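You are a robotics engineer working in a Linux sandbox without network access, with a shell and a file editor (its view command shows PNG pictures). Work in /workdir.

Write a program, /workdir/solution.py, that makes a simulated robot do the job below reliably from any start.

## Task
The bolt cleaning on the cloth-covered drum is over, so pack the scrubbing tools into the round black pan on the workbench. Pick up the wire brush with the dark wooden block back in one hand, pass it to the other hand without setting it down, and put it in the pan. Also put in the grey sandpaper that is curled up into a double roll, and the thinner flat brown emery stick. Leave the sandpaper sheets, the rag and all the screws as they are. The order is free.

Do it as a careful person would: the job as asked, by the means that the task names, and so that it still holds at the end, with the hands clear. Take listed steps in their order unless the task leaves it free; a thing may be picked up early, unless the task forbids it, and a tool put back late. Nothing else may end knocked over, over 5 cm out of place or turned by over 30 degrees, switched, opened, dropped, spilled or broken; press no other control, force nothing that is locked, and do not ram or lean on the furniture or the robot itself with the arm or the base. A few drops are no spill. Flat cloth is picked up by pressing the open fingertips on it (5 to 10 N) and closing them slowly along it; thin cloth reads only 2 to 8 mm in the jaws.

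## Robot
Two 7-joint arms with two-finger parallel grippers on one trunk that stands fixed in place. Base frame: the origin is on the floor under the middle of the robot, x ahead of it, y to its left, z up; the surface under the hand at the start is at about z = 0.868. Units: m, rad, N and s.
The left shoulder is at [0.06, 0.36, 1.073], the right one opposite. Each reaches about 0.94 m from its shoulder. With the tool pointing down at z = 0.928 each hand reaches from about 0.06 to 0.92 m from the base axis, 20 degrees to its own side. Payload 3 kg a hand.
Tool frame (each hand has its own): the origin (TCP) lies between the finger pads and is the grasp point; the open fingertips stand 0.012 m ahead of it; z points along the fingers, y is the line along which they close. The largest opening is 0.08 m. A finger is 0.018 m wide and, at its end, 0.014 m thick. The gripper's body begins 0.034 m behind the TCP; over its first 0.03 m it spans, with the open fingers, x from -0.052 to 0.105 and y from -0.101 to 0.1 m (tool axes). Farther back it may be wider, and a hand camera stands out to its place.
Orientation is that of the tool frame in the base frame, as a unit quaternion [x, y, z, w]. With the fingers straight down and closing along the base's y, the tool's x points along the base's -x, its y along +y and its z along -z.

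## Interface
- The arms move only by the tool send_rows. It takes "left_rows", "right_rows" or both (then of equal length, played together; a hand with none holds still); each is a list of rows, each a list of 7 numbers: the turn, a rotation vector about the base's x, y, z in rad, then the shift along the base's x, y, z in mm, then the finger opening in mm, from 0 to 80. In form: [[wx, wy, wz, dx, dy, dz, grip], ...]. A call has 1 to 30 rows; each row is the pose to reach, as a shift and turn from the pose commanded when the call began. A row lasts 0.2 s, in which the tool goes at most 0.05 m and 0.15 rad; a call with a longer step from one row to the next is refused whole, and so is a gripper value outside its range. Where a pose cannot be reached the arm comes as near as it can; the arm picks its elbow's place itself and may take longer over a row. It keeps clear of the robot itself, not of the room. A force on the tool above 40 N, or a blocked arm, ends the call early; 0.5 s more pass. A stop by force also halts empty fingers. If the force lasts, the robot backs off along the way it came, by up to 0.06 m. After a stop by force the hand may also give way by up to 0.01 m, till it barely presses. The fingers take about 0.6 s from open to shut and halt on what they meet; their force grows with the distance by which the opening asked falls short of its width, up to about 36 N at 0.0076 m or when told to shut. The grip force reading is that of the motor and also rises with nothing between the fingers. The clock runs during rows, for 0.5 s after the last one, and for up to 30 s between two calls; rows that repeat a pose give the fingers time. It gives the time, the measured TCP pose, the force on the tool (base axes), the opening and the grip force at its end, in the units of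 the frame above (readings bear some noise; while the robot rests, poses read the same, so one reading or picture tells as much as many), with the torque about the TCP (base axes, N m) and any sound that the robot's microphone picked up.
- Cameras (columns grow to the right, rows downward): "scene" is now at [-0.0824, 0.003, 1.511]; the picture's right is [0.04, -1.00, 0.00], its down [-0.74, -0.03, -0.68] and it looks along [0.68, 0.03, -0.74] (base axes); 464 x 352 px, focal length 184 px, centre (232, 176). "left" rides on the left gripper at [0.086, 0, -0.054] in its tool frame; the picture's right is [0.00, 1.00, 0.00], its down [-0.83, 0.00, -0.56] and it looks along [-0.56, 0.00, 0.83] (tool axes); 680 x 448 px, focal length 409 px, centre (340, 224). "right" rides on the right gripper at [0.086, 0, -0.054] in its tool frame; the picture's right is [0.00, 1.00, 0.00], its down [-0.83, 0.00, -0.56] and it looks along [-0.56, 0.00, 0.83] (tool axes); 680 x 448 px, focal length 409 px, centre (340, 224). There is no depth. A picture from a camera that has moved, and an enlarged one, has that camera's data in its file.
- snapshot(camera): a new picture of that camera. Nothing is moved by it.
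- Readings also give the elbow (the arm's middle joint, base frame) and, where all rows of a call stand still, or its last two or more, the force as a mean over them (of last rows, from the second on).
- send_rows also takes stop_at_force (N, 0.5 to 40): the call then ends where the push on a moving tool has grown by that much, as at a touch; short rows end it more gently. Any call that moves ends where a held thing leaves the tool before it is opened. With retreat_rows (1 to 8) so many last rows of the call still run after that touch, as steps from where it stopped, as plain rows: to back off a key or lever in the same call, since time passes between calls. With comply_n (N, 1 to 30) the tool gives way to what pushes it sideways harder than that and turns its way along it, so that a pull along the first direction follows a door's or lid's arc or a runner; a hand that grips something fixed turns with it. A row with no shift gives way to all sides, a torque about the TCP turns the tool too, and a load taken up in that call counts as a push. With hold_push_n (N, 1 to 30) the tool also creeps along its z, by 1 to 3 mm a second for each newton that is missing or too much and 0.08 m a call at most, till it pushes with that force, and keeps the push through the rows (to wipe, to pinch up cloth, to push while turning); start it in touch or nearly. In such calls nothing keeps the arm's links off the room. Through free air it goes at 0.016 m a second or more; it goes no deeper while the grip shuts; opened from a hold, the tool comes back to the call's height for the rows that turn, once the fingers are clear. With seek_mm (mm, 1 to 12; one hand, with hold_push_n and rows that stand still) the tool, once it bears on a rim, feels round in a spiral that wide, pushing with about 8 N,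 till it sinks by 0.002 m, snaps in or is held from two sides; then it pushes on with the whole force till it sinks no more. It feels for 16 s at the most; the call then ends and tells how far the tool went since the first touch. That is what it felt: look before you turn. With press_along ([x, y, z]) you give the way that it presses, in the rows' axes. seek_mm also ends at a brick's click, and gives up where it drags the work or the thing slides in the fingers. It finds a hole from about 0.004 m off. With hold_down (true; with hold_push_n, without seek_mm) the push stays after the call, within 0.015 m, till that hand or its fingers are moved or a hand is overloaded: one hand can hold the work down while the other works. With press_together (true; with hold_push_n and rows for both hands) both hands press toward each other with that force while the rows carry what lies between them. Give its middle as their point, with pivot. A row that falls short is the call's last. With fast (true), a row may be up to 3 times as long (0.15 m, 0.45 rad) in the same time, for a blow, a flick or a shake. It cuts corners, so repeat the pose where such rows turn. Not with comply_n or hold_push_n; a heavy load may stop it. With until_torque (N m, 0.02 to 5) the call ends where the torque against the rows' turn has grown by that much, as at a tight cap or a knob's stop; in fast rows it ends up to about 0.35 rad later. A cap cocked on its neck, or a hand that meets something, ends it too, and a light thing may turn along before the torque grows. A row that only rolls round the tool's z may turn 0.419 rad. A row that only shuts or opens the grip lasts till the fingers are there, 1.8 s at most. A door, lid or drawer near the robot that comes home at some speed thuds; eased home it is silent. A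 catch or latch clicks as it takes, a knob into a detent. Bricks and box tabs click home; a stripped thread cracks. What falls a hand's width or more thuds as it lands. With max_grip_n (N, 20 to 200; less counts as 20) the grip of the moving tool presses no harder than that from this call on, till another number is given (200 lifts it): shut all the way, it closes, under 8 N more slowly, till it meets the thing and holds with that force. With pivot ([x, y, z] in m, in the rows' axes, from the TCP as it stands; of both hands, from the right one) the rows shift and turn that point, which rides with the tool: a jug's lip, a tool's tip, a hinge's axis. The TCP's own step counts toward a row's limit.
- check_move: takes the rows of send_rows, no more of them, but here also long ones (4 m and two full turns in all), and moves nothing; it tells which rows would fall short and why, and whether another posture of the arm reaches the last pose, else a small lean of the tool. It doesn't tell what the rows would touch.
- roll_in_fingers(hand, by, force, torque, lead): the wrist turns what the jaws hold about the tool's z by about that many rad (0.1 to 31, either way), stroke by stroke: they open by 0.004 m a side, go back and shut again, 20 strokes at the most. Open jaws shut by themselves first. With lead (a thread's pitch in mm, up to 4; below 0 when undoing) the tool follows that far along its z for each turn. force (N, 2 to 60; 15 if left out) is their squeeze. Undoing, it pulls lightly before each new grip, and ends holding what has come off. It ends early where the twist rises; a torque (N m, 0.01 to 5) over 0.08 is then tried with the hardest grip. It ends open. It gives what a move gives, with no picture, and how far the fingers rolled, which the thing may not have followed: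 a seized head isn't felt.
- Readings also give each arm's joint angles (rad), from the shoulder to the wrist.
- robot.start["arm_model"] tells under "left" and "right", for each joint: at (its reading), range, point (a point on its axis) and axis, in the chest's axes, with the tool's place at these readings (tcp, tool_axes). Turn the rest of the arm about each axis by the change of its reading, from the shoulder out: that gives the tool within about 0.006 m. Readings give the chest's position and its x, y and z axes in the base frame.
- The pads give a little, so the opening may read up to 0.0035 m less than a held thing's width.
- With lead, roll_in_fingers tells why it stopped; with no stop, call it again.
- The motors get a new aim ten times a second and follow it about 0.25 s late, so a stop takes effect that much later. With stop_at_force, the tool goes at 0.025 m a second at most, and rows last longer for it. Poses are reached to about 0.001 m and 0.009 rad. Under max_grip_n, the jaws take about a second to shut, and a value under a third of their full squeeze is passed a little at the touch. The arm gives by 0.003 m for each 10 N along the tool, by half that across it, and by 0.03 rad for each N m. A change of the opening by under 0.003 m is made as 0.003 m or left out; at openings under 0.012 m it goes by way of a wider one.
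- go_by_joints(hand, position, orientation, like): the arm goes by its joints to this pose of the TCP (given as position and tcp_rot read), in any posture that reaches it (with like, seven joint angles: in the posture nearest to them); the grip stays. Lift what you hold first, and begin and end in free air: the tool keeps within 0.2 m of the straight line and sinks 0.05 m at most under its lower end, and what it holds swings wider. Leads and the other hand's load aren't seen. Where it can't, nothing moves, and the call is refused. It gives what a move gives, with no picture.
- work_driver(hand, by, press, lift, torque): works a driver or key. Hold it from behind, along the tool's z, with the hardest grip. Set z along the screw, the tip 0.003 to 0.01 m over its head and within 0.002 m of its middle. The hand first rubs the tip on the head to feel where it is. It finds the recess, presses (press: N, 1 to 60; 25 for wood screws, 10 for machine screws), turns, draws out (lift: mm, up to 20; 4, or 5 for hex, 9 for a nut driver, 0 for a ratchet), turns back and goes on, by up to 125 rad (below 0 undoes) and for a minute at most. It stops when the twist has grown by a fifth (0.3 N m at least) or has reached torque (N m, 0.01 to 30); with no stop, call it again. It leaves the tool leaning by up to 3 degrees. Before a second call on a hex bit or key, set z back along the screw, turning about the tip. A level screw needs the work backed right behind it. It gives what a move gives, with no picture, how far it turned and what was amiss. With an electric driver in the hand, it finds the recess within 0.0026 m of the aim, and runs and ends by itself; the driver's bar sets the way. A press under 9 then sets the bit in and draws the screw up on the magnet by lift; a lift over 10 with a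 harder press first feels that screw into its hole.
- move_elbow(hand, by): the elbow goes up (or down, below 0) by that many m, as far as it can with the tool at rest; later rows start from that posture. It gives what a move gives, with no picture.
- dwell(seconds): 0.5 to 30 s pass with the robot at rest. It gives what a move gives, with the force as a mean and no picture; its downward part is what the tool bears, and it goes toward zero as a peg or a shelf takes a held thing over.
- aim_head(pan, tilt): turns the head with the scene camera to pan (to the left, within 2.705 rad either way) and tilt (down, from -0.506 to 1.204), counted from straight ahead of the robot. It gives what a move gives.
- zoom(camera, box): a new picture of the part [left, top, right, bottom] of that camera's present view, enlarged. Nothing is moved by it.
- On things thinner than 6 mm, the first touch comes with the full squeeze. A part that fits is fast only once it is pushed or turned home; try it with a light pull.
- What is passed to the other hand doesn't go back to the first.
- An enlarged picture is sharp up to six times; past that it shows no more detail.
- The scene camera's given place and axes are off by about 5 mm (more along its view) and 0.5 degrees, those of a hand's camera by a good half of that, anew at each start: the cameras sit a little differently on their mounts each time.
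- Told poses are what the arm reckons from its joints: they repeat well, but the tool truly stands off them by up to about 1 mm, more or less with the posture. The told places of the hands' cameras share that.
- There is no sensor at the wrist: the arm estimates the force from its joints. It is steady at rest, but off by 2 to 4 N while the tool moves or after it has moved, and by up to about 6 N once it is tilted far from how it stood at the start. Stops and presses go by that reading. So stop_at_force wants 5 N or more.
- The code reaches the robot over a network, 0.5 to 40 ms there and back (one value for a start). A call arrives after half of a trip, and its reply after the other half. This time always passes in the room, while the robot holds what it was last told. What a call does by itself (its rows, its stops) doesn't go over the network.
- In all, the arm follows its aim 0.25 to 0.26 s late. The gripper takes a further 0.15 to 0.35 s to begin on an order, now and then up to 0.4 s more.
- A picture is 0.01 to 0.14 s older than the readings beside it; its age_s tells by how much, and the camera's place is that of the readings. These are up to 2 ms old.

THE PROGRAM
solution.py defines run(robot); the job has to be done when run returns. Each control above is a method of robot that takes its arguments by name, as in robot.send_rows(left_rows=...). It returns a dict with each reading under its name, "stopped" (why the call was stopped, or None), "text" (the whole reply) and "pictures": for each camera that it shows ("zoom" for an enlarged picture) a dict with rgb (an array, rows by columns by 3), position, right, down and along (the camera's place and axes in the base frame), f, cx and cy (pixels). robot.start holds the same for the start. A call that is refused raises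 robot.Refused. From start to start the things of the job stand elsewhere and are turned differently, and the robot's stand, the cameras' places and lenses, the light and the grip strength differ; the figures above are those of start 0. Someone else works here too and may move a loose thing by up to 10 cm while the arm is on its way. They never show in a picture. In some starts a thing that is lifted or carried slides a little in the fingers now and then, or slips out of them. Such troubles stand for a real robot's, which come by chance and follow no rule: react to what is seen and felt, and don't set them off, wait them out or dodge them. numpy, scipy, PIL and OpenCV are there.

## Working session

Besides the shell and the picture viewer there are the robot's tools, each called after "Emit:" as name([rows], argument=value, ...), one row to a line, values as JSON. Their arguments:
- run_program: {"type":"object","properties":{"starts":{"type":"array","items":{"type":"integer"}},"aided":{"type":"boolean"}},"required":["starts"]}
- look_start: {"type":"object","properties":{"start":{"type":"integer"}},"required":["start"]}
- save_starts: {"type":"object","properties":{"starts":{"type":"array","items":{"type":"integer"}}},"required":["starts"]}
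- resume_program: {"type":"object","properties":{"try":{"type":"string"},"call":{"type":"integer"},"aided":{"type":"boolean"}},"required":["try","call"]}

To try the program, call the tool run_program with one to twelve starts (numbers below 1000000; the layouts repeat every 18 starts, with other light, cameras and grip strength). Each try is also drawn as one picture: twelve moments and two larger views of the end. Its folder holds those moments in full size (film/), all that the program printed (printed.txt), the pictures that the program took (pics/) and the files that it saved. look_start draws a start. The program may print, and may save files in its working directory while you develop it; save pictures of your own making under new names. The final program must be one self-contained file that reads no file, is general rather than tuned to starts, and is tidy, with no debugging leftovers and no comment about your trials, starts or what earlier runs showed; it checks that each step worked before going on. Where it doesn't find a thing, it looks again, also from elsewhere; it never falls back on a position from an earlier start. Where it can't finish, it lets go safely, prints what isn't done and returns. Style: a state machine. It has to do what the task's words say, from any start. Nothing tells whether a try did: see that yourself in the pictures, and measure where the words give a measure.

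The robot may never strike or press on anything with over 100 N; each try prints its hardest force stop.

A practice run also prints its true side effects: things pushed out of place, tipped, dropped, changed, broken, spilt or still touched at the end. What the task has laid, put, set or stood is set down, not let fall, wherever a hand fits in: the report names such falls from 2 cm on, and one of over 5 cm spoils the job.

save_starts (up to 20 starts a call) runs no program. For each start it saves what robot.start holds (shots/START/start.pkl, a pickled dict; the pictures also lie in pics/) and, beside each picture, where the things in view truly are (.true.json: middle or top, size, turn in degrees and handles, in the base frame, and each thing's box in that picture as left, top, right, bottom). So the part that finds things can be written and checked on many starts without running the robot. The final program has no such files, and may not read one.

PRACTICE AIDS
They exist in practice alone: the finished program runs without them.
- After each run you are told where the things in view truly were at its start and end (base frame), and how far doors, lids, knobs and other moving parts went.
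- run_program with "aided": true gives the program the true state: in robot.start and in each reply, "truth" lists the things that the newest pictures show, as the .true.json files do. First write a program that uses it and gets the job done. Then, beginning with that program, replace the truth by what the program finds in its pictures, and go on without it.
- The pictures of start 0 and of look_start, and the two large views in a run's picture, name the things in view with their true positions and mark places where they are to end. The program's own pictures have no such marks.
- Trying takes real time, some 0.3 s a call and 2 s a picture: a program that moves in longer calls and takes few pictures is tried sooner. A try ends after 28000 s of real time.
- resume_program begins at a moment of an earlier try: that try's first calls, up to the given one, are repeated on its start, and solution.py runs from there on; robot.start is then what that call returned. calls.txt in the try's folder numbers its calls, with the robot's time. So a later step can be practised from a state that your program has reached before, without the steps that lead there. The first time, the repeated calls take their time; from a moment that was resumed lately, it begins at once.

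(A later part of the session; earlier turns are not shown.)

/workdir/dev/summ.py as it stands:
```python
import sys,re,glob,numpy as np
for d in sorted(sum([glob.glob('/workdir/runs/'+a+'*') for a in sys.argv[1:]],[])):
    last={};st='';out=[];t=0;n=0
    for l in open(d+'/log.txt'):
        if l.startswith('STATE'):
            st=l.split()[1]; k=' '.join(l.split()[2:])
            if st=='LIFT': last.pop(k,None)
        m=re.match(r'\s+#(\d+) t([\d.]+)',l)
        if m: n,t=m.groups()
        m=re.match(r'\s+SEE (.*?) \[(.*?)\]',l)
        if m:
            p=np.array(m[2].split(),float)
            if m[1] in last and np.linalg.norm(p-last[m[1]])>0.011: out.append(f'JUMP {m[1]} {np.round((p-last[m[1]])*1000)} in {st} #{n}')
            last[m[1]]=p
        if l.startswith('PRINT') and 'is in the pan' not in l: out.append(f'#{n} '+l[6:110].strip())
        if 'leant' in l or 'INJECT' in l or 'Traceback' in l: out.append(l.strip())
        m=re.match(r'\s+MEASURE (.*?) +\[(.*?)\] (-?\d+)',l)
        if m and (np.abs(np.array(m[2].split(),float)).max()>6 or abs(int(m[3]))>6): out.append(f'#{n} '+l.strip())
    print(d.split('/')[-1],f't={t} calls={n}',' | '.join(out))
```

Emit:
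run_program(starts=[351,352,353,354,355,356,357,358], aided=true)

```text
start 351: the program ran to its end; ended at 142 s after 78 calls; force stops 0; side effects: emery stick was dropped, not set down; rolled emery stick was let fall 9 cm into its place; picture: runs/031_start351/film.png
truly, at the start (base frame, m): wire brush middle [0.728, -0.251, 0.893], turned 2.0 degrees; black drain pan middle [0.824, 0.03, 0.901], turned 156.0 degrees; curled sandpaper roll middle [0.537, -0.127, 0.877], turned -54.0 degrees; rolled emery stick middle [0.718, -0.14, 0.874], turned 175.0 degrees; grease tin lid middle [0.705, 0.307, 0.889], turned 86.0 degrees; grease tin middle [0.705, 0.307, 0.878], turned 86.0 degrees; flange bolt middle [0.57, -0.251, 0.874], turned 161.0 degrees; orange fine sandpaper middle [0.552, -0.313, 0.872], its own corners [[0.595, -0.347, 0.869], [0.585, -0.263, 0.869], [0.522, -0.262, 0.888], [0.543, -0.395, 0.872]], 100% lying open; cast alloy bracket middle [0.61, -0.256, 0.878], turned 144.0 degrees; grey polishing rag middle [0.612, -0.3, 0.881], its own corners [[0.623, -0.359, 0.871], [0.669, -0.285, 0.875], [0.563, -0.279, 0.873], [0.579, -0.337, 0.878]], 99% lying open; printed cover cloth middle [0.566, -0.33, 0.87], its own corners [[0.78, -0.548, 0.868], [0.804, -0.144, 0.869], [0.333, -0.134, 0.825], [0.363, -0.555, 0.834]], 95% lying open; hex bolt middle [0.522, -0.373, 0.872], turned 35.0 degrees; threaded rod middle [0.593, -0.315, 0.871], turned 18.0 degrees; long bolt middle [0.512, -0.379, 0.872], turned -153.0 degrees; hex bolt middle [0.498, -0.385, 0.873], turned -178.0 degrees; yellow paper scrap middle [0.615, -0.224, 0.869], its own corners [[0.619, -0.239, 0.869], [0.632, -0.225, 0.869], [0.61, -0.21, 0.869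], [0.602, -0.222, 0.869]], 100% lying open
truly, at the end (base frame, m): wire brush middle [0.825, 0.029, 0.905], turned -51.0 degrees; black drain pan middle [0.821, 0.027, 0.901], turned 158.0 degrees; curled sandpaper roll middle [0.855, 0.052, 0.881], turned -56.0 degrees; rolled emery stick middle [0.78, 0.0, 0.877], turned 122.0 degrees; polish tin lid middle [0.729, 0.431, 0.889], turned 86.0 degrees; grease tin lid middle [0.705, 0.307, 0.889], turned 86.0 degrees; polish tin middle [0.729, 0.431, 0.878], turned 86.0 degrees; grease tin middle [0.705, 0.307, 0.878], turned 86.0 degrees; worn grey sandpaper middle [0.663, -0.354, 0.869], its own corners [[0.735, -0.36, 0.869], [0.714, -0.297, 0.869], [0.597, -0.352, 0.869], [0.606, -0.407, 0.869]], 100% lying open; grey polishing rag middle [0.612, -0.3, 0.881], its own corners [[0.623, -0.359, 0.871], [0.669, -0.285, 0.873], [0.563, -0.279, 0.873], [0.579, -0.337, 0.878]], 100% lying open; square screw tub middle [0.605, -0.482, 0.898], turned 91.0 degrees; long bolt middle [0.704, -0.477, 0.874], turned 22.0 degrees; grey sandpaper strip middle [0.748, -0.429, 0.869], its own corners [[0.807, -0.435, 0.873], [0.785, -0.387, 0.869], [0.688, -0.425, 0.869], [0.71, -0.468, 0.869]], 100% lying open; tan sandpaper strip middle [0.757, -0.453, 0.869], its own corners [[0.795, -0.453, 0.872], [0.791, -0.423, 0.869], [0.716, -0.451, 0.869], [0.726, -0.482, 0.869]], 100% lying open; printed cover cloth middle [0.566, -0.33, 0.87], its own corners [[0.78, -0.548, 0.868], [0.804, -0.143, 0.868], [0.333, -0.134, 0.826], [0.363, -0.555, 0.834]], 95% lying open; cast alloy bracket middle [0.61, -0.256, 0.878], turned 144.0 degrees
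carry: the emery stick left the left hand
Not done: the emery stick fell into the pan and could not be taken up and set down.
The sandpaper roll is in the pan.
The wire brush is in the pan.

start 352: the program ran to its end; ended at 182 s after 109 calls; force stops 0; side effects: none; picture: runs/031_start352/film.png
truly, at the start (base frame, m): wire brush middle [0.695, -0.203, 0.893], turned 5.0 degrees; black drain pan middle [0.711, 0.139, 0.901], turned 10.0 degrees; curled sandpaper roll middle [0.367, -0.224, 0.877], turned 20.0 degrees; rolled emery stick middle [0.679, -0.093, 0.874], turned 178.0 degrees; hex bolt middle [0.496, -0.337, 0.872], turned 38.0 degrees; long bolt middle [0.486, -0.343, 0.872], turned -150.0 degrees; pan head screw middle [0.484, -0.371, 0.875], turned 98.0 degrees; pan head screw middle [0.505, -0.359, 0.872], turned 44.0 degrees; hex bolt middle [0.472, -0.35, 0.873], turned -175.0 degrees; pan head screw middle [0.487, -0.378, 0.872], turned 156.0 degrees; flange bolt middle [0.46, -0.397, 0.877], turned 36.0 degrees; clip nut middle [0.503, -0.378, 0.871], turned 137.0 degrees; orange fine sandpaper middle [0.523, -0.275, 0.872], its own corners [[0.567, -0.306, 0.869], [0.553, -0.223, 0.869], [0.49, -0.225, 0.888], [0.518, -0.357, 0.872]], 100% lying open; pan head screw middle [0.471, -0.389, 0.875], turned -173.0 degrees; flange bolt middle [0.453, -0.367, 0.873], turned -96.0 degrees; long bolt middle [0.461, -0.376, 0.872], turned -100.0 degrees
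truly, at the end (base frame, m): wire brush middle [0.714, 0.151, 0.9], turned -18.0 degrees; black drain pan middle [0.71, 0.138, 0.901], turned 10.0 degrees; curled sandpaper roll middle [0.696, 0.095, 0.88], turned -19.0 degrees; rolled emery stick middle [0.722, 0.189, 0.877], turned 164.0 degrees; polish tin lid middle [0.658, 0.478, 0.889], turned 89.0 degrees; polish tin middle [0.658, 0.478, 0.878], turned 89.0 degrees; long bolt middle [0.684, -0.43, 0.874], turned 25.0 degrees; square screw tub middle [0.585, -0.441, 0.898], turned 94.0 degrees; grey sandpaper strip middle [0.724, -0.38, 0.869], its own corners [[0.784, -0.383, 0.874], [0.76, -0.336, 0.869], [0.664, -0.379, 0.869], [0.689, -0.421, 0.869]], 100% lying open; grease tin lid middle [0.641, 0.353, 0.889], turned 89.0 degrees; tan sandpaper strip middle [0.735, -0.403, 0.869], its own corners [[0.773, -0.401, 0.872], [0.767, -0.372, 0.869], [0.694, -0.404, 0.869], [0.706, -0.434, 0.869]], 100% lying open; worn grey sandpaper middle [0.636, -0.31, 0.869], its own corners [[0.708, -0.312, 0.869], [0.683, -0.25, 0.869], [0.57, -0.311, 0.869], [0.581, -0.365, 0.869]], 100% lying open; grease tin middle [0.641, 0.353, 0.878], turned 89.0 degrees; steel wash pan middle [0.73, 0.612, 0.898], turned 89.0 degrees; nylon chain guide middle [0.744, 0.34, 0.877], turned 169.0 degrees; grey polishing rag middle [0.582, -0.259, 0.881], its own corners [[0.596, -0.317, 0.871], [0.638, -0.241, 0.873], [0.532, -0.241, 0.873], [0.551, -0.297, 0.878]], 100% lying open
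carry: the emery stick left the left hand
The emery stick is in the pan.
The sandpaper roll is in the pan.
The wire brush is in the pan.

start 353: the program ran to its end; ended at 157 s after 96 calls; force stops 0; side effects: sandpaper scroll was dropped, not set down; curled sandpaper roll was let fall 7 cm into its place; picture: runs/031_start353/film.png
truly, at the start (base frame, m): wire brush middle [0.764, -0.179, 0.893], turned 11.0 degrees; black drain pan middle [0.788, 0.143, 0.901], turned -51.0 degrees; curled sandpaper roll middle [0.592, -0.077, 0.878], turned 65.0 degrees; rolled emery stick middle [0.737, -0.071, 0.874], turned -176.0 degrees; grease tin lid middle [0.654, 0.369, 0.889], turned 95.0 degrees; grease tin middle [0.654, 0.369, 0.878], turned 95.0 degrees; hex bolt middle [0.58, -0.332, 0.872], turned 44.0 degrees; hex bolt middle [0.558, -0.347, 0.873], turned -169.0 degrees; long bolt middle [0.571, -0.339, 0.872], turned -144.0 degrees; pan head screw middle [0.571, -0.367, 0.875], turned 104.0 degrees; flange bolt middle [0.55, -0.395, 0.877], turned 41.0 degrees; flange bolt middle [0.54, -0.366, 0.873], turned -90.0 degrees; pan head screw middle [0.591, -0.353, 0.872], turned 50.0 degrees; pan head screw middle [0.56, -0.387, 0.875], turned -167.0 degrees; pan head screw middle [0.575, -0.374, 0.872], turned 162.0 degrees; long bolt middle [0.549, -0.375, 0.872], turned -94.0 degrees
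truly, at the end (base frame, m): wire brush middle [0.786, 0.149, 0.902], turned -8.0 degrees; black drain pan middle [0.785, 0.139, 0.901], turned -53.0 degrees; curled sandpaper roll middle [0.775, 0.094, 0.88], turned 168.0 degrees; rolled emery stick middle [0.802, 0.188, 0.877], turned 164.0 degrees; polish tin lid middle [0.659, 0.495, 0.889], turned 95.0 degrees; square screw tub middle [0.679, -0.427, 0.898], turned 100.0 degrees; polish tin middle [0.659, 0.495, 0.878], turned 95.0 degrees; grease tin lid middle [0.654, 0.369, 0.889], turned 95.0 degrees; grease tin middle [0.654, 0.369, 0.878], turned 95.0 degrees; long bolt middle [0.776, -0.406, 0.874], turned 31.0 degrees; worn grey sandpaper middle [0.716, -0.291, 0.869], its own corners [[0.788, -0.286, 0.869], [0.757, -0.227, 0.869], [0.651, -0.299, 0.869], [0.668, -0.352, 0.869]], 100% lying open; grey polishing rag middle [0.657, -0.246, 0.881], its own corners [[0.678, -0.302, 0.871], [0.711, -0.222, 0.873], [0.606, -0.233, 0.873], [0.631, -0.287, 0.878]], 100% lying open; nylon chain guide middle [0.759, 0.366, 0.877], turned 175.0 degrees; printed cover cloth middle [0.616, -0.283, 0.87], its own corners [[0.863, -0.464, 0.868], [0.823, -0.062, 0.869], [0.356, -0.124, 0.826], [0.452, -0.536, 0.834]], 95% lying open; orange fine sandpaper middle [0.6, -0.268, 0.872], its own corners [[0.648, -0.294, 0.869], [0.625, -0.213, 0.869], [0.563, -0.222, 0.888], [0.604, -0.35, 0.872]], 100% lying open; steel wash pan middle [0.717, 0.635, 0.898], turned 95.0 degrees
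carry: the sandpaper roll left the left hand
The emery stick is in the pan.
The sandpaper roll is in the pan.
The wire brush is in the pan.

start 354: the program ran to its end; ended at 256 s after 153 calls; force stops 0; side effects: none; picture: runs/031_start354/film.png
truly, at the start (base frame, m): wire brush middle [0.748, -0.229, 0.893], turned 5.0 degrees; black drain pan middle [0.877, 0.064, 0.901], turned 127.0 degrees; curled sandpaper roll middle [0.537, -0.131, 0.877], turned -140.0 degrees; rolled emery stick middle [0.732, -0.119, 0.874], turned 178.0 degrees; hex bolt middle [0.549, -0.362, 0.872], turned 38.0 degrees; pan head screw middle [0.559, -0.385, 0.872], turned 44.0 degrees; long bolt middle [0.54, -0.369, 0.872], turned -150.0 degrees; pan head screw middle [0.537, -0.397, 0.875], turned 98.0 degrees; hex bolt middle [0.526, -0.375, 0.873], turned -175.0 degrees; orange fine sandpaper middle [0.576, -0.301, 0.872], its own corners [[0.621, -0.332, 0.869], [0.607, -0.249, 0.869], [0.544, -0.251, 0.888], [0.572, -0.383, 0.872]], 100% lying open; printed cover cloth middle [0.591, -0.317, 0.87], its own corners [[0.818, -0.522, 0.868], [0.818, -0.118, 0.869], [0.348, -0.134, 0.825], [0.402, -0.553, 0.834]], 95% lying open; clip nut middle [0.557, -0.404, 0.871], turned 137.0 degrees; pan head screw middle [0.54, -0.404, 0.872], turned 156.0 degrees; grey polishing rag middle [0.635, -0.284, 0.881], its own corners [[0.65, -0.342, 0.871], [0.691, -0.266, 0.875], [0.585, -0.266, 0.873], [0.605, -0.323, 0.878]], 99% lying open; pan head screw middle [0.525, -0.415, 0.875], turned -173.0 degrees; threaded rod middle [0.617, -0.3, 0.871], turned 21.0 degrees
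truly, at the end (base frame, m): wire brush middle [0.873, 0.053, 0.909], turned -7.0 degrees; black drain pan middle [0.873, 0.057, 0.901], turned 130.0 degrees; curled sandpaper roll middle [0.882, 0.082, 0.884], turned 164.0 degrees; rolled emery stick middle [0.883, 0.096, 0.877], turned 165.0 degrees; grease tin lid middle [0.694, 0.327, 0.889], turned 89.0 degrees; polish tin lid middle [0.711, 0.452, 0.889], turned 89.0 degrees; square screw tub middle [0.639, -0.467, 0.898], turned 94.0 degrees; worn grey sandpaper middle [0.689, -0.335, 0.869], its own corners [[0.762, -0.338, 0.869], [0.737, -0.276, 0.869], [0.624, -0.337, 0.869], [0.635, -0.391, 0.869]], 100% lying open; grey polishing rag middle [0.635, -0.285, 0.881], its own corners [[0.65, -0.343, 0.871], [0.691, -0.266, 0.873], [0.586, -0.266, 0.873], [0.605, -0.323, 0.878]], 100% lying open; long bolt middle [0.738, -0.456, 0.874], turned 25.0 degrees; grey sandpaper strip middle [0.778, -0.405, 0.869], its own corners [[0.838, -0.408, 0.874], [0.814, -0.362, 0.869], [0.718, -0.405, 0.869], [0.742, -0.447, 0.869]], 100% lying open; printed cover cloth middle [0.591, -0.317, 0.87], its own corners [[0.818, -0.522, 0.868], [0.818, -0.119, 0.868], [0.347, -0.132, 0.826], [0.402, -0.553, 0.834]], 95% lying open; nylon chain guide middle [0.798, 0.314, 0.877], turned 169.0 degrees; tan sandpaper strip middle [0.789, -0.428, 0.869], its own corners [[0.827, -0.427, 0.872], [0.821, -0.397, 0.869], [0.748, -0.43, 0.869], [0.76, -0.46, 0.869]], 100% lying open; orange fine sandpaper middle [0.576, -0.301, 0.872], its own corners [[0.621, -0.332, 0.869], [0.607, -0.249, 0.869], [0.544, -0.251, 0.888], [0.572, -0.383, 0.872]], 100% lying open; cast alloy bracket middle [0.632, -0.241, 0.878], turned 149.0 degrees
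carry: the sandpaper roll left the left hand
grasp: the fingers missed the sandpaper roll
grasp: the fingers missed the sandpaper roll
grasp: the fingers missed the sandpaper roll
The emery stick is in the pan.
The sandpaper roll is in the pan.
The wire brush is in the pan.

start 355: the program ran to its end; ended at 213 s after 129 calls; force stops 0; side effects: emery stick was dropped, not set down; rolled emery stick was let fall 8 cm into its place; picture: runs/031_start355/film.png
truly, at the start (base frame, m): wire brush middle [0.667, -0.212, 0.893], turned 4.0 degrees; black drain pan middle [0.749, 0.121, 0.901], turned 107.0 degrees; curled sandpaper roll middle [0.525, -0.112, 0.877], turned -34.0 degrees; rolled emery stick middle [0.653, -0.101, 0.874], turned 177.0 degrees; flange bolt middle [0.509, -0.217, 0.874], turned 163.0 degrees; orange fine sandpaper middle [0.493, -0.28, 0.872], its own corners [[0.538, -0.312, 0.869], [0.525, -0.228, 0.869], [0.462, -0.229, 0.888], [0.487, -0.362, 0.872]], 100% lying open; grey polishing rag middle [0.553, -0.265, 0.881], its own corners [[0.566, -0.323, 0.871], [0.609, -0.248, 0.875], [0.503, -0.246, 0.873], [0.522, -0.303, 0.878]], 99% lying open; cast alloy bracket middle [0.55, -0.221, 0.878], turned 146.0 degrees; printed cover cloth middle [0.508, -0.297, 0.87], its own corners [[0.73, -0.506, 0.868], [0.739, -0.102, 0.869], [0.268, -0.108, 0.825], [0.313, -0.528, 0.834]], 95% lying open; threaded rod middle [0.534, -0.28, 0.871], turned 20.0 degrees; hex bolt middle [0.465, -0.341, 0.872], turned 37.0 degrees; long bolt middle [0.456, -0.347, 0.872], turned -151.0 degrees; hex bolt middle [0.442, -0.353, 0.873], turned -176.0 degrees; pan head screw middle [0.474, -0.364, 0.872], turned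 43.0 degrees; yellow paper scrap middle [0.554, -0.188, 0.869], its own corners [[0.558, -0.203, 0.869], [0.57, -0.189, 0.869], [0.547, -0.175, 0.869], [0.54, -0.187, 0.869]], 100% lying open; pan head screw middle [0.452, -0.375, 0.875], turned 97.0 degrees
truly, at the end (base frame, m): wire brush middle [0.749, 0.13, 0.901], turned -14.0 degrees; black drain pan middle [0.746, 0.12, 0.901], turned 108.0 degrees; curled sandpaper roll middle [0.76, 0.169, 0.884], turned -13.0 degrees; rolled emery stick middle [0.729, 0.075, 0.877], turned 161.0 degrees; polish tin lid middle [0.644, 0.47, 0.889], turned 88.0 degrees; polish tin middle [0.644, 0.47, 0.878], turned 88.0 degrees; grey sandpaper strip middle [0.693, -0.389, 0.869], its own corners [[0.753, -0.393, 0.874], [0.729, -0.346, 0.869], [0.633, -0.387, 0.869], [0.656, -0.429, 0.869]], 100% lying open; grease tin lid middle [0.624, 0.346, 0.889], turned 88.0 degrees; long bolt middle [0.651, -0.438, 0.874], turned 24.0 degrees; tan sandpaper strip middle [0.703, -0.412, 0.869], its own corners [[0.741, -0.411, 0.872], [0.736, -0.381, 0.869], [0.662, -0.412, 0.869], [0.674, -0.443, 0.869]], 100% lying open; grease tin middle [0.624, 0.346, 0.878], turned 88.0 degrees; worn grey sandpaper middle [0.606, -0.317, 0.869], its own corners [[0.678, -0.32, 0.869], [0.654, -0.259, 0.869], [0.54, -0.317, 0.869], [0.55, -0.371, 0.869]], 100% lying open; square screw tub middle [0.552, -0.447, 0.898], turned 93.0 degrees; nylon chain guide middle [0.728, 0.33, 0.877], turned 168.0 degrees; steel wash pan middle [0.719, 0.602, 0.898], turned 88.0 degrees; grey polishing rag middle [0.553, -0.265, 0.881], its own corners [[0.566, -0.323, 0.871], [0.609, -0.248, 0.873], [0.503, -0.246, 0.873], [0.522, -0.303, 0.878]], 100%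 lying open
carry: the emery stick left the left hand
grasp: the fingers missed the emery stick
grasp: the fingers missed the emery stick
The emery stick is in the pan.
The sandpaper roll is in the pan.
The wire brush is in the pan.

start 356: the program ran to its end; ended at 166 s after 101 calls; force stops 0; side effects: none; picture: runs/031_start356/film.png
truly, at the start (base frame, m): wire brush middle [0.649, -0.207, 0.893], turned 3.0 degrees; black drain pan middle [0.76, 0.1, 0.901], turned -80.0 degrees; curled sandpaper roll middle [0.445, -0.098, 0.877], turned 102.0 degrees; rolled emery stick middle [0.637, -0.097, 0.874], turned 176.0 degrees; orange fine sandpaper middle [0.474, -0.272, 0.872], its own corners [[0.517, -0.305, 0.869], [0.506, -0.221, 0.869], [0.443, -0.221, 0.888], [0.466, -0.354, 0.872]], 100% lying open; hex bolt middle [0.444, -0.332, 0.872], turned 36.0 degrees; long bolt middle [0.435, -0.338, 0.872], turned -152.0 degrees; hex bolt middle [0.421, -0.344, 0.873], turned -178.0 degrees; printed cover cloth middle [0.488, -0.289, 0.87], its own corners [[0.706, -0.503, 0.868], [0.723, -0.099, 0.869], [0.252, -0.096, 0.825], [0.289, -0.516, 0.834]], 95% lying open; pan head screw middle [0.431, -0.366, 0.875], turned 96.0 degrees; pan head screw middle [0.453, -0.355, 0.872], turned 41.0 degrees; grey polishing rag middle [0.533, -0.258, 0.881], its own corners [[0.546, -0.317, 0.871], [0.59, -0.242, 0.875], [0.484, -0.238, 0.873], [0.502, -0.295, 0.878]], 99% lying open; flange bolt middle [0.4, -0.361, 0.873], turned -98.0 degrees; flange bolt middle [0.491, -0.21, 0.874], turned 162.0 degrees; threaded rod middle [0.515, -0.273, 0.871], turned 19.0 degrees; long bolt middle [0.408, -0.371, 0.872], turned -102.0 degrees
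truly, at the end (base frame, m): wire brush middle [0.759, 0.113, 0.9], turned -5.0 degrees; black drain pan middle [0.758, 0.1, 0.901], turned -79.0 degrees; curled sandpaper roll middle [0.747, 0.054, 0.88], turned 169.0 degrees; rolled emery stick middle [0.77, 0.155, 0.877], turned 168.0 degrees; polish tin lid middle [0.639, 0.475, 0.889], turned 87.0 degrees; grease tin lid middle [0.617, 0.351, 0.889], turned 87.0 degrees; polish tin middle [0.639, 0.475, 0.878], turned 87.0 degrees; grey sandpaper strip middle [0.671, -0.385, 0.869], its own corners [[0.731, -0.39, 0.873], [0.708, -0.343, 0.869], [0.611, -0.382, 0.869], [0.634, -0.424, 0.869]], 100% lying open; tan sandpaper strip middle [0.681, -0.408, 0.869], its own corners [[0.719, -0.408, 0.872], [0.714, -0.378, 0.869], [0.64, -0.408, 0.869], [0.651, -0.438, 0.869]], 100% lying open; long bolt middle [0.629, -0.434, 0.874], turned 23.0 degrees; grease tin middle [0.617, 0.351, 0.878], turned 87.0 degrees; nylon chain guide middle [0.72, 0.333, 0.877], turned 167.0 degrees; worn grey sandpaper middle [0.585, -0.311, 0.869], its own corners [[0.657, -0.316, 0.869], [0.635, -0.254, 0.869], [0.52, -0.31, 0.869], [0.529, -0.365, 0.869]], 100% lying open; square screw tub middle [0.529, -0.44, 0.898], turned 92.0 degrees; steel wash pan middle [0.717, 0.606, 0.898], turned 87.0 degrees; alloy brake lever middle [0.834, 0.421, 0.874], turned 95.0 degrees
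lift: the emery stick left the left hand
The emery stick is in the pan.
The sandpaper roll is in the pan.
The wire brush is in the pan.

start 357: the program ran to its end; ended at 191 s after 105 calls; force stops 0; side effects: none; picture: runs/031_start357/film.png
truly, at the start (base frame, m): wire brush middle [0.738, -0.085, 0.893], turned 10.0 degrees; black drain pan middle [0.807, 0.216, 0.901], turned 109.0 degrees; curled sandpaper roll middle [0.513, -0.061, 0.877], turned 150.0 degrees; rolled emery stick middle [0.712, 0.023, 0.874], turned -176.0 degrees; flange bolt middle [0.522, -0.299, 0.877], turned 41.0 degrees; square screw tub middle [0.65, -0.332, 0.898], turned 99.0 degrees; pan head screw middle [0.543, -0.271, 0.875], turned 103.0 degrees; pan head screw middle [0.532, -0.29, 0.875], turned -168.0 degrees; pan head screw middle [0.547, -0.278, 0.872], turned 161.0 degrees; pan head screw middle [0.551, -0.296, 0.872], turned 135.0 degrees; clip nut middle [0.563, -0.276, 0.871], turned 142.0 degrees; pan head screw middle [0.563, -0.257, 0.872], turned 49.0 degrees; long bolt middle [0.528, -0.304, 0.873], turned 19.0 degrees; pan head screw middle [0.524, -0.317, 0.875], turned 32.0 degrees; long bolt middle [0.521, -0.278, 0.872], turned -95.0 degrees; hex bolt middle [0.53, -0.251, 0.873], turned -170.0 degrees
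truly, at the end (base frame, m): wire brush middle [0.801, 0.227, 0.9], turned 20.0 degrees; black drain pan middle [0.804, 0.218, 0.901], turned 109.0 degrees; curled sandpaper roll middle [0.818, 0.166, 0.883], turned -162.0 degrees; rolled emery stick middle [0.81, 0.267, 0.877], turned 169.0 degrees; polish tin lid middle [0.64, 0.59, 0.889], turned 94.0 degrees; square screw tub middle [0.65, -0.332, 0.898], turned 99.0 degrees; grease tin lid middle [0.634, 0.464, 0.889], turned 94.0 degrees; polish tin middle [0.64, 0.59, 0.878], turned 94.0 degrees; grease tin middle [0.634, 0.464, 0.878], turned 94.0 degrees; long bolt middle [0.748, -0.312, 0.874], turned 30.0 degrees; nylon chain guide middle [0.739, 0.46, 0.877], turned 174.0 degrees; steel wash pan middle [0.7, 0.73, 0.898], turned 94.0 degrees; alloy brake lever middle [0.84, 0.562, 0.874], turned 102.0 degrees; tan sandpaper strip middle [0.796, -0.28, 0.869], its own corners [[0.834, -0.275, 0.872], [0.825, -0.246, 0.869], [0.755, -0.285, 0.869], [0.77, -0.314, 0.869]], 100% lying open; grey sandpaper strip middle [0.783, -0.258, 0.869], its own corners [[0.843, -0.256, 0.873], [0.815, -0.212, 0.869], [0.723, -0.263, 0.869], [0.752, -0.302, 0.869]], 100% lying open; worn grey sandpaper middle [0.689, -0.196, 0.869], its own corners [[0.761, -0.192, 0.869], [0.731, -0.133, 0.869], [0.624, -0.204, 0.869], [0.64, -0.257, 0.869]], 100% lying open
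carry: the sandpaper roll left the left hand
approach: there is no room to grasp the sandpaper roll
The emery stick is in the pan.
The sandpaper roll is in the pan.
The wire brush is in the pan.

start 358: the program ran to its end; ended at 152 s after 81 calls; force stops 0; side effects: emery stick was dropped, not set down; rolled emery stick was let fall 9 cm into its place; picture: runs/031_start358/film.png
truly, at the start (base frame, m): wire brush middle [0.759, -0.254, 0.893], turned 5.0 degrees; black drain pan middle [0.81, 0.055, 0.901], turned -112.0 degrees; curled sandpaper roll middle [0.534, -0.179, 0.877], turned 122.0 degrees; rolled emery stick middle [0.743, -0.144, 0.874], turned 178.0 degrees; fairing screw middle [0.461, -0.202, 0.876], turned 89.0 degrees; red trim screw middle [0.453, -0.376, 0.873], turned 109.0 degrees; flange bolt middle [0.45, -0.393, 0.876], turned 61.0 degrees; fairing screw middle [0.43, -0.378, 0.875], turned 87.0 degrees; pan head screw middle [0.449, -0.403, 0.878], turned -131.0 degrees; pan head screw middle [0.467, -0.414, 0.88], turned 31.0 degrees; long bolt middle [0.473, -0.4, 0.873], turned 39.0 degrees; orange fine sandpaper middle [0.586, -0.324, 0.872], its own corners [[0.631, -0.356, 0.869], [0.617, -0.273, 0.869], [0.554, -0.275, 0.888], [0.581, -0.407, 0.872]], 100% lying open; pan head screw middle [0.467, -0.402, 0.872], turned 50.0 degrees; flange bolt middle [0.446, -0.401, 0.874], turned 123.0 degrees; flange bolt middle [0.601, -0.262, 0.874], turned 164.0 degrees; fairing screw middle [0.432, -0.399, 0.876], turned 95.0 degrees
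truly, at the end (base frame, m): wire brush middle [0.809, 0.057, 0.9], turned -25.0 degrees; black drain pan middle [0.808, 0.053, 0.901], turned -114.0 degrees; curled sandpaper roll middle [0.829, 0.094, 0.881], turned 152.0 degrees; rolled emery stick middle [0.779, 0.003, 0.877], turned 152.0 degrees; polish tin lid middle [0.725, 0.428, 0.889], turned 89.0 degrees; grease tin lid middle [0.707, 0.303, 0.889], turned 89.0 degrees; polish tin middle [0.725, 0.428, 0.878], turned 89.0 degrees; grey polishing rag middle [0.645, -0.309, 0.881], its own corners [[0.66, -0.367, 0.871], [0.701, -0.291, 0.873], [0.595, -0.29, 0.873], [0.615, -0.347, 0.878]], 100% lying open; worn grey sandpaper middle [0.699, -0.36, 0.869], its own corners [[0.771, -0.362, 0.869], [0.747, -0.301, 0.869], [0.633, -0.361, 0.869], [0.644, -0.415, 0.869]], 100% lying open; grease tin middle [0.707, 0.303, 0.878], turned 89.0 degrees; square screw tub middle [0.648, -0.491, 0.898], turned 94.0 degrees; printed cover cloth middle [0.601, -0.341, 0.87], its own corners [[0.826, -0.547, 0.868], [0.83, -0.142, 0.868], [0.359, -0.156, 0.825], [0.41, -0.576, 0.834]], 95% lying open; orange fine sandpaper middle [0.586, -0.324, 0.872], its own corners [[0.631, -0.356, 0.869], [0.617, -0.273, 0.869], [0.554, -0.275, 0.888], [0.581, -0.407, 0.872]], 100% lying open; long bolt middle [0.747, -0.481, 0.874], turned 25.0 degrees; cast alloy bracket middle [0.641, -0.265, 0.878], turned 147.0 degrees; grey sandpaper strip middle [0.787, -0.43, 0.869], its own corners [[0.847, -0.434, 0.873], [0.823, -0.387, 0.869], [0.727, -0.429, 0.869], [0.751, -0.471, 0.869]], 100% lying open
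carry: the emery stick left the left hand
approach: there is no room to grasp the emery stick
Not done: the emery stick fell into the pan and could not be taken up and set down.
The sandpaper roll is in the pan.
The wire brush is in the pan.
```

```bash
cd /workdir && ls && wc -l dev/p*.py && python dev/summ.py 031 | cut -c1-400 | head -80
```

```text
__pycache__
build.sh
dev
pics
runs
shots
solution.py
start0
tmp
   92 dev/p0_head.py
  143 dev/p1_geo.py
  418 dev/p2_vision.py
  423 dev/p3_plan.py
  179 dev/p4_arms.py
  441 dev/p5_job.py
 1696 total
031_start351 t=142.1 calls=78 INJECT drop emery stick CARRY at [-0.076 -0.066  0.115] | #16 carry: the emery stick left the left hand | #78 Not done: the emery stick fell into the pan and could not be taken up and set down.
031_start352 t=182.3 calls=109 INJECT drop emery stick CARRY at [-0.049 -0.206  0.115] | #23 carry: the emery stick left the left hand
031_start353 t=156.6 calls=96 INJECT drop sandpaper roll CARRY at [-0.025 -0.042  0.115] | #38 carry: the sandpaper roll left the left hand
031_start354 t=255.6 calls=153 INJECT drop sandpaper roll CARRY at [-0.219 -0.2    0.115] | #47 carry: the sandpaper roll left the left hand | #62 grasp: the fingers missed the sandpaper roll | #73 grasp: the fingers missed the sandpaper roll | #83 grasp: the fingers missed the sandpaper roll
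031_start355 t=213.1 calls=129 INJECT drop emery stick CARRY at [-0.04  -0.065  0.115] | #16 carry: the emery stick left the left hand | #29 grasp: the fingers missed the emery stick | #41 grasp: the fingers missed the emery stick | JUMP emery stick [17. 28.] in NUDGE #51
031_start356 t=165.6 calls=101 INJECT drop emery stick LIFT at [-0.146 -0.195  0.064] | #18 lift: the emery stick left the left hand
031_start357 t=191.3 calls=105 INJECT drop sandpaper roll CARRY at [-0.093 -0.21   0.115] | #46 carry: the sandpaper roll left the left hand | #50 approach: there is no room to grasp the sandpaper roll
031_start358 t=151.8 calls=81 INJECT drop emery stick CARRY at [-0.07  -0.079  0.115] | #17 carry: the emery stick left the left hand | #24 approach: there is no room to grasp the emery stick | #81 Not done: the emery stick fell into the pan and could not be taken up and set down.
```

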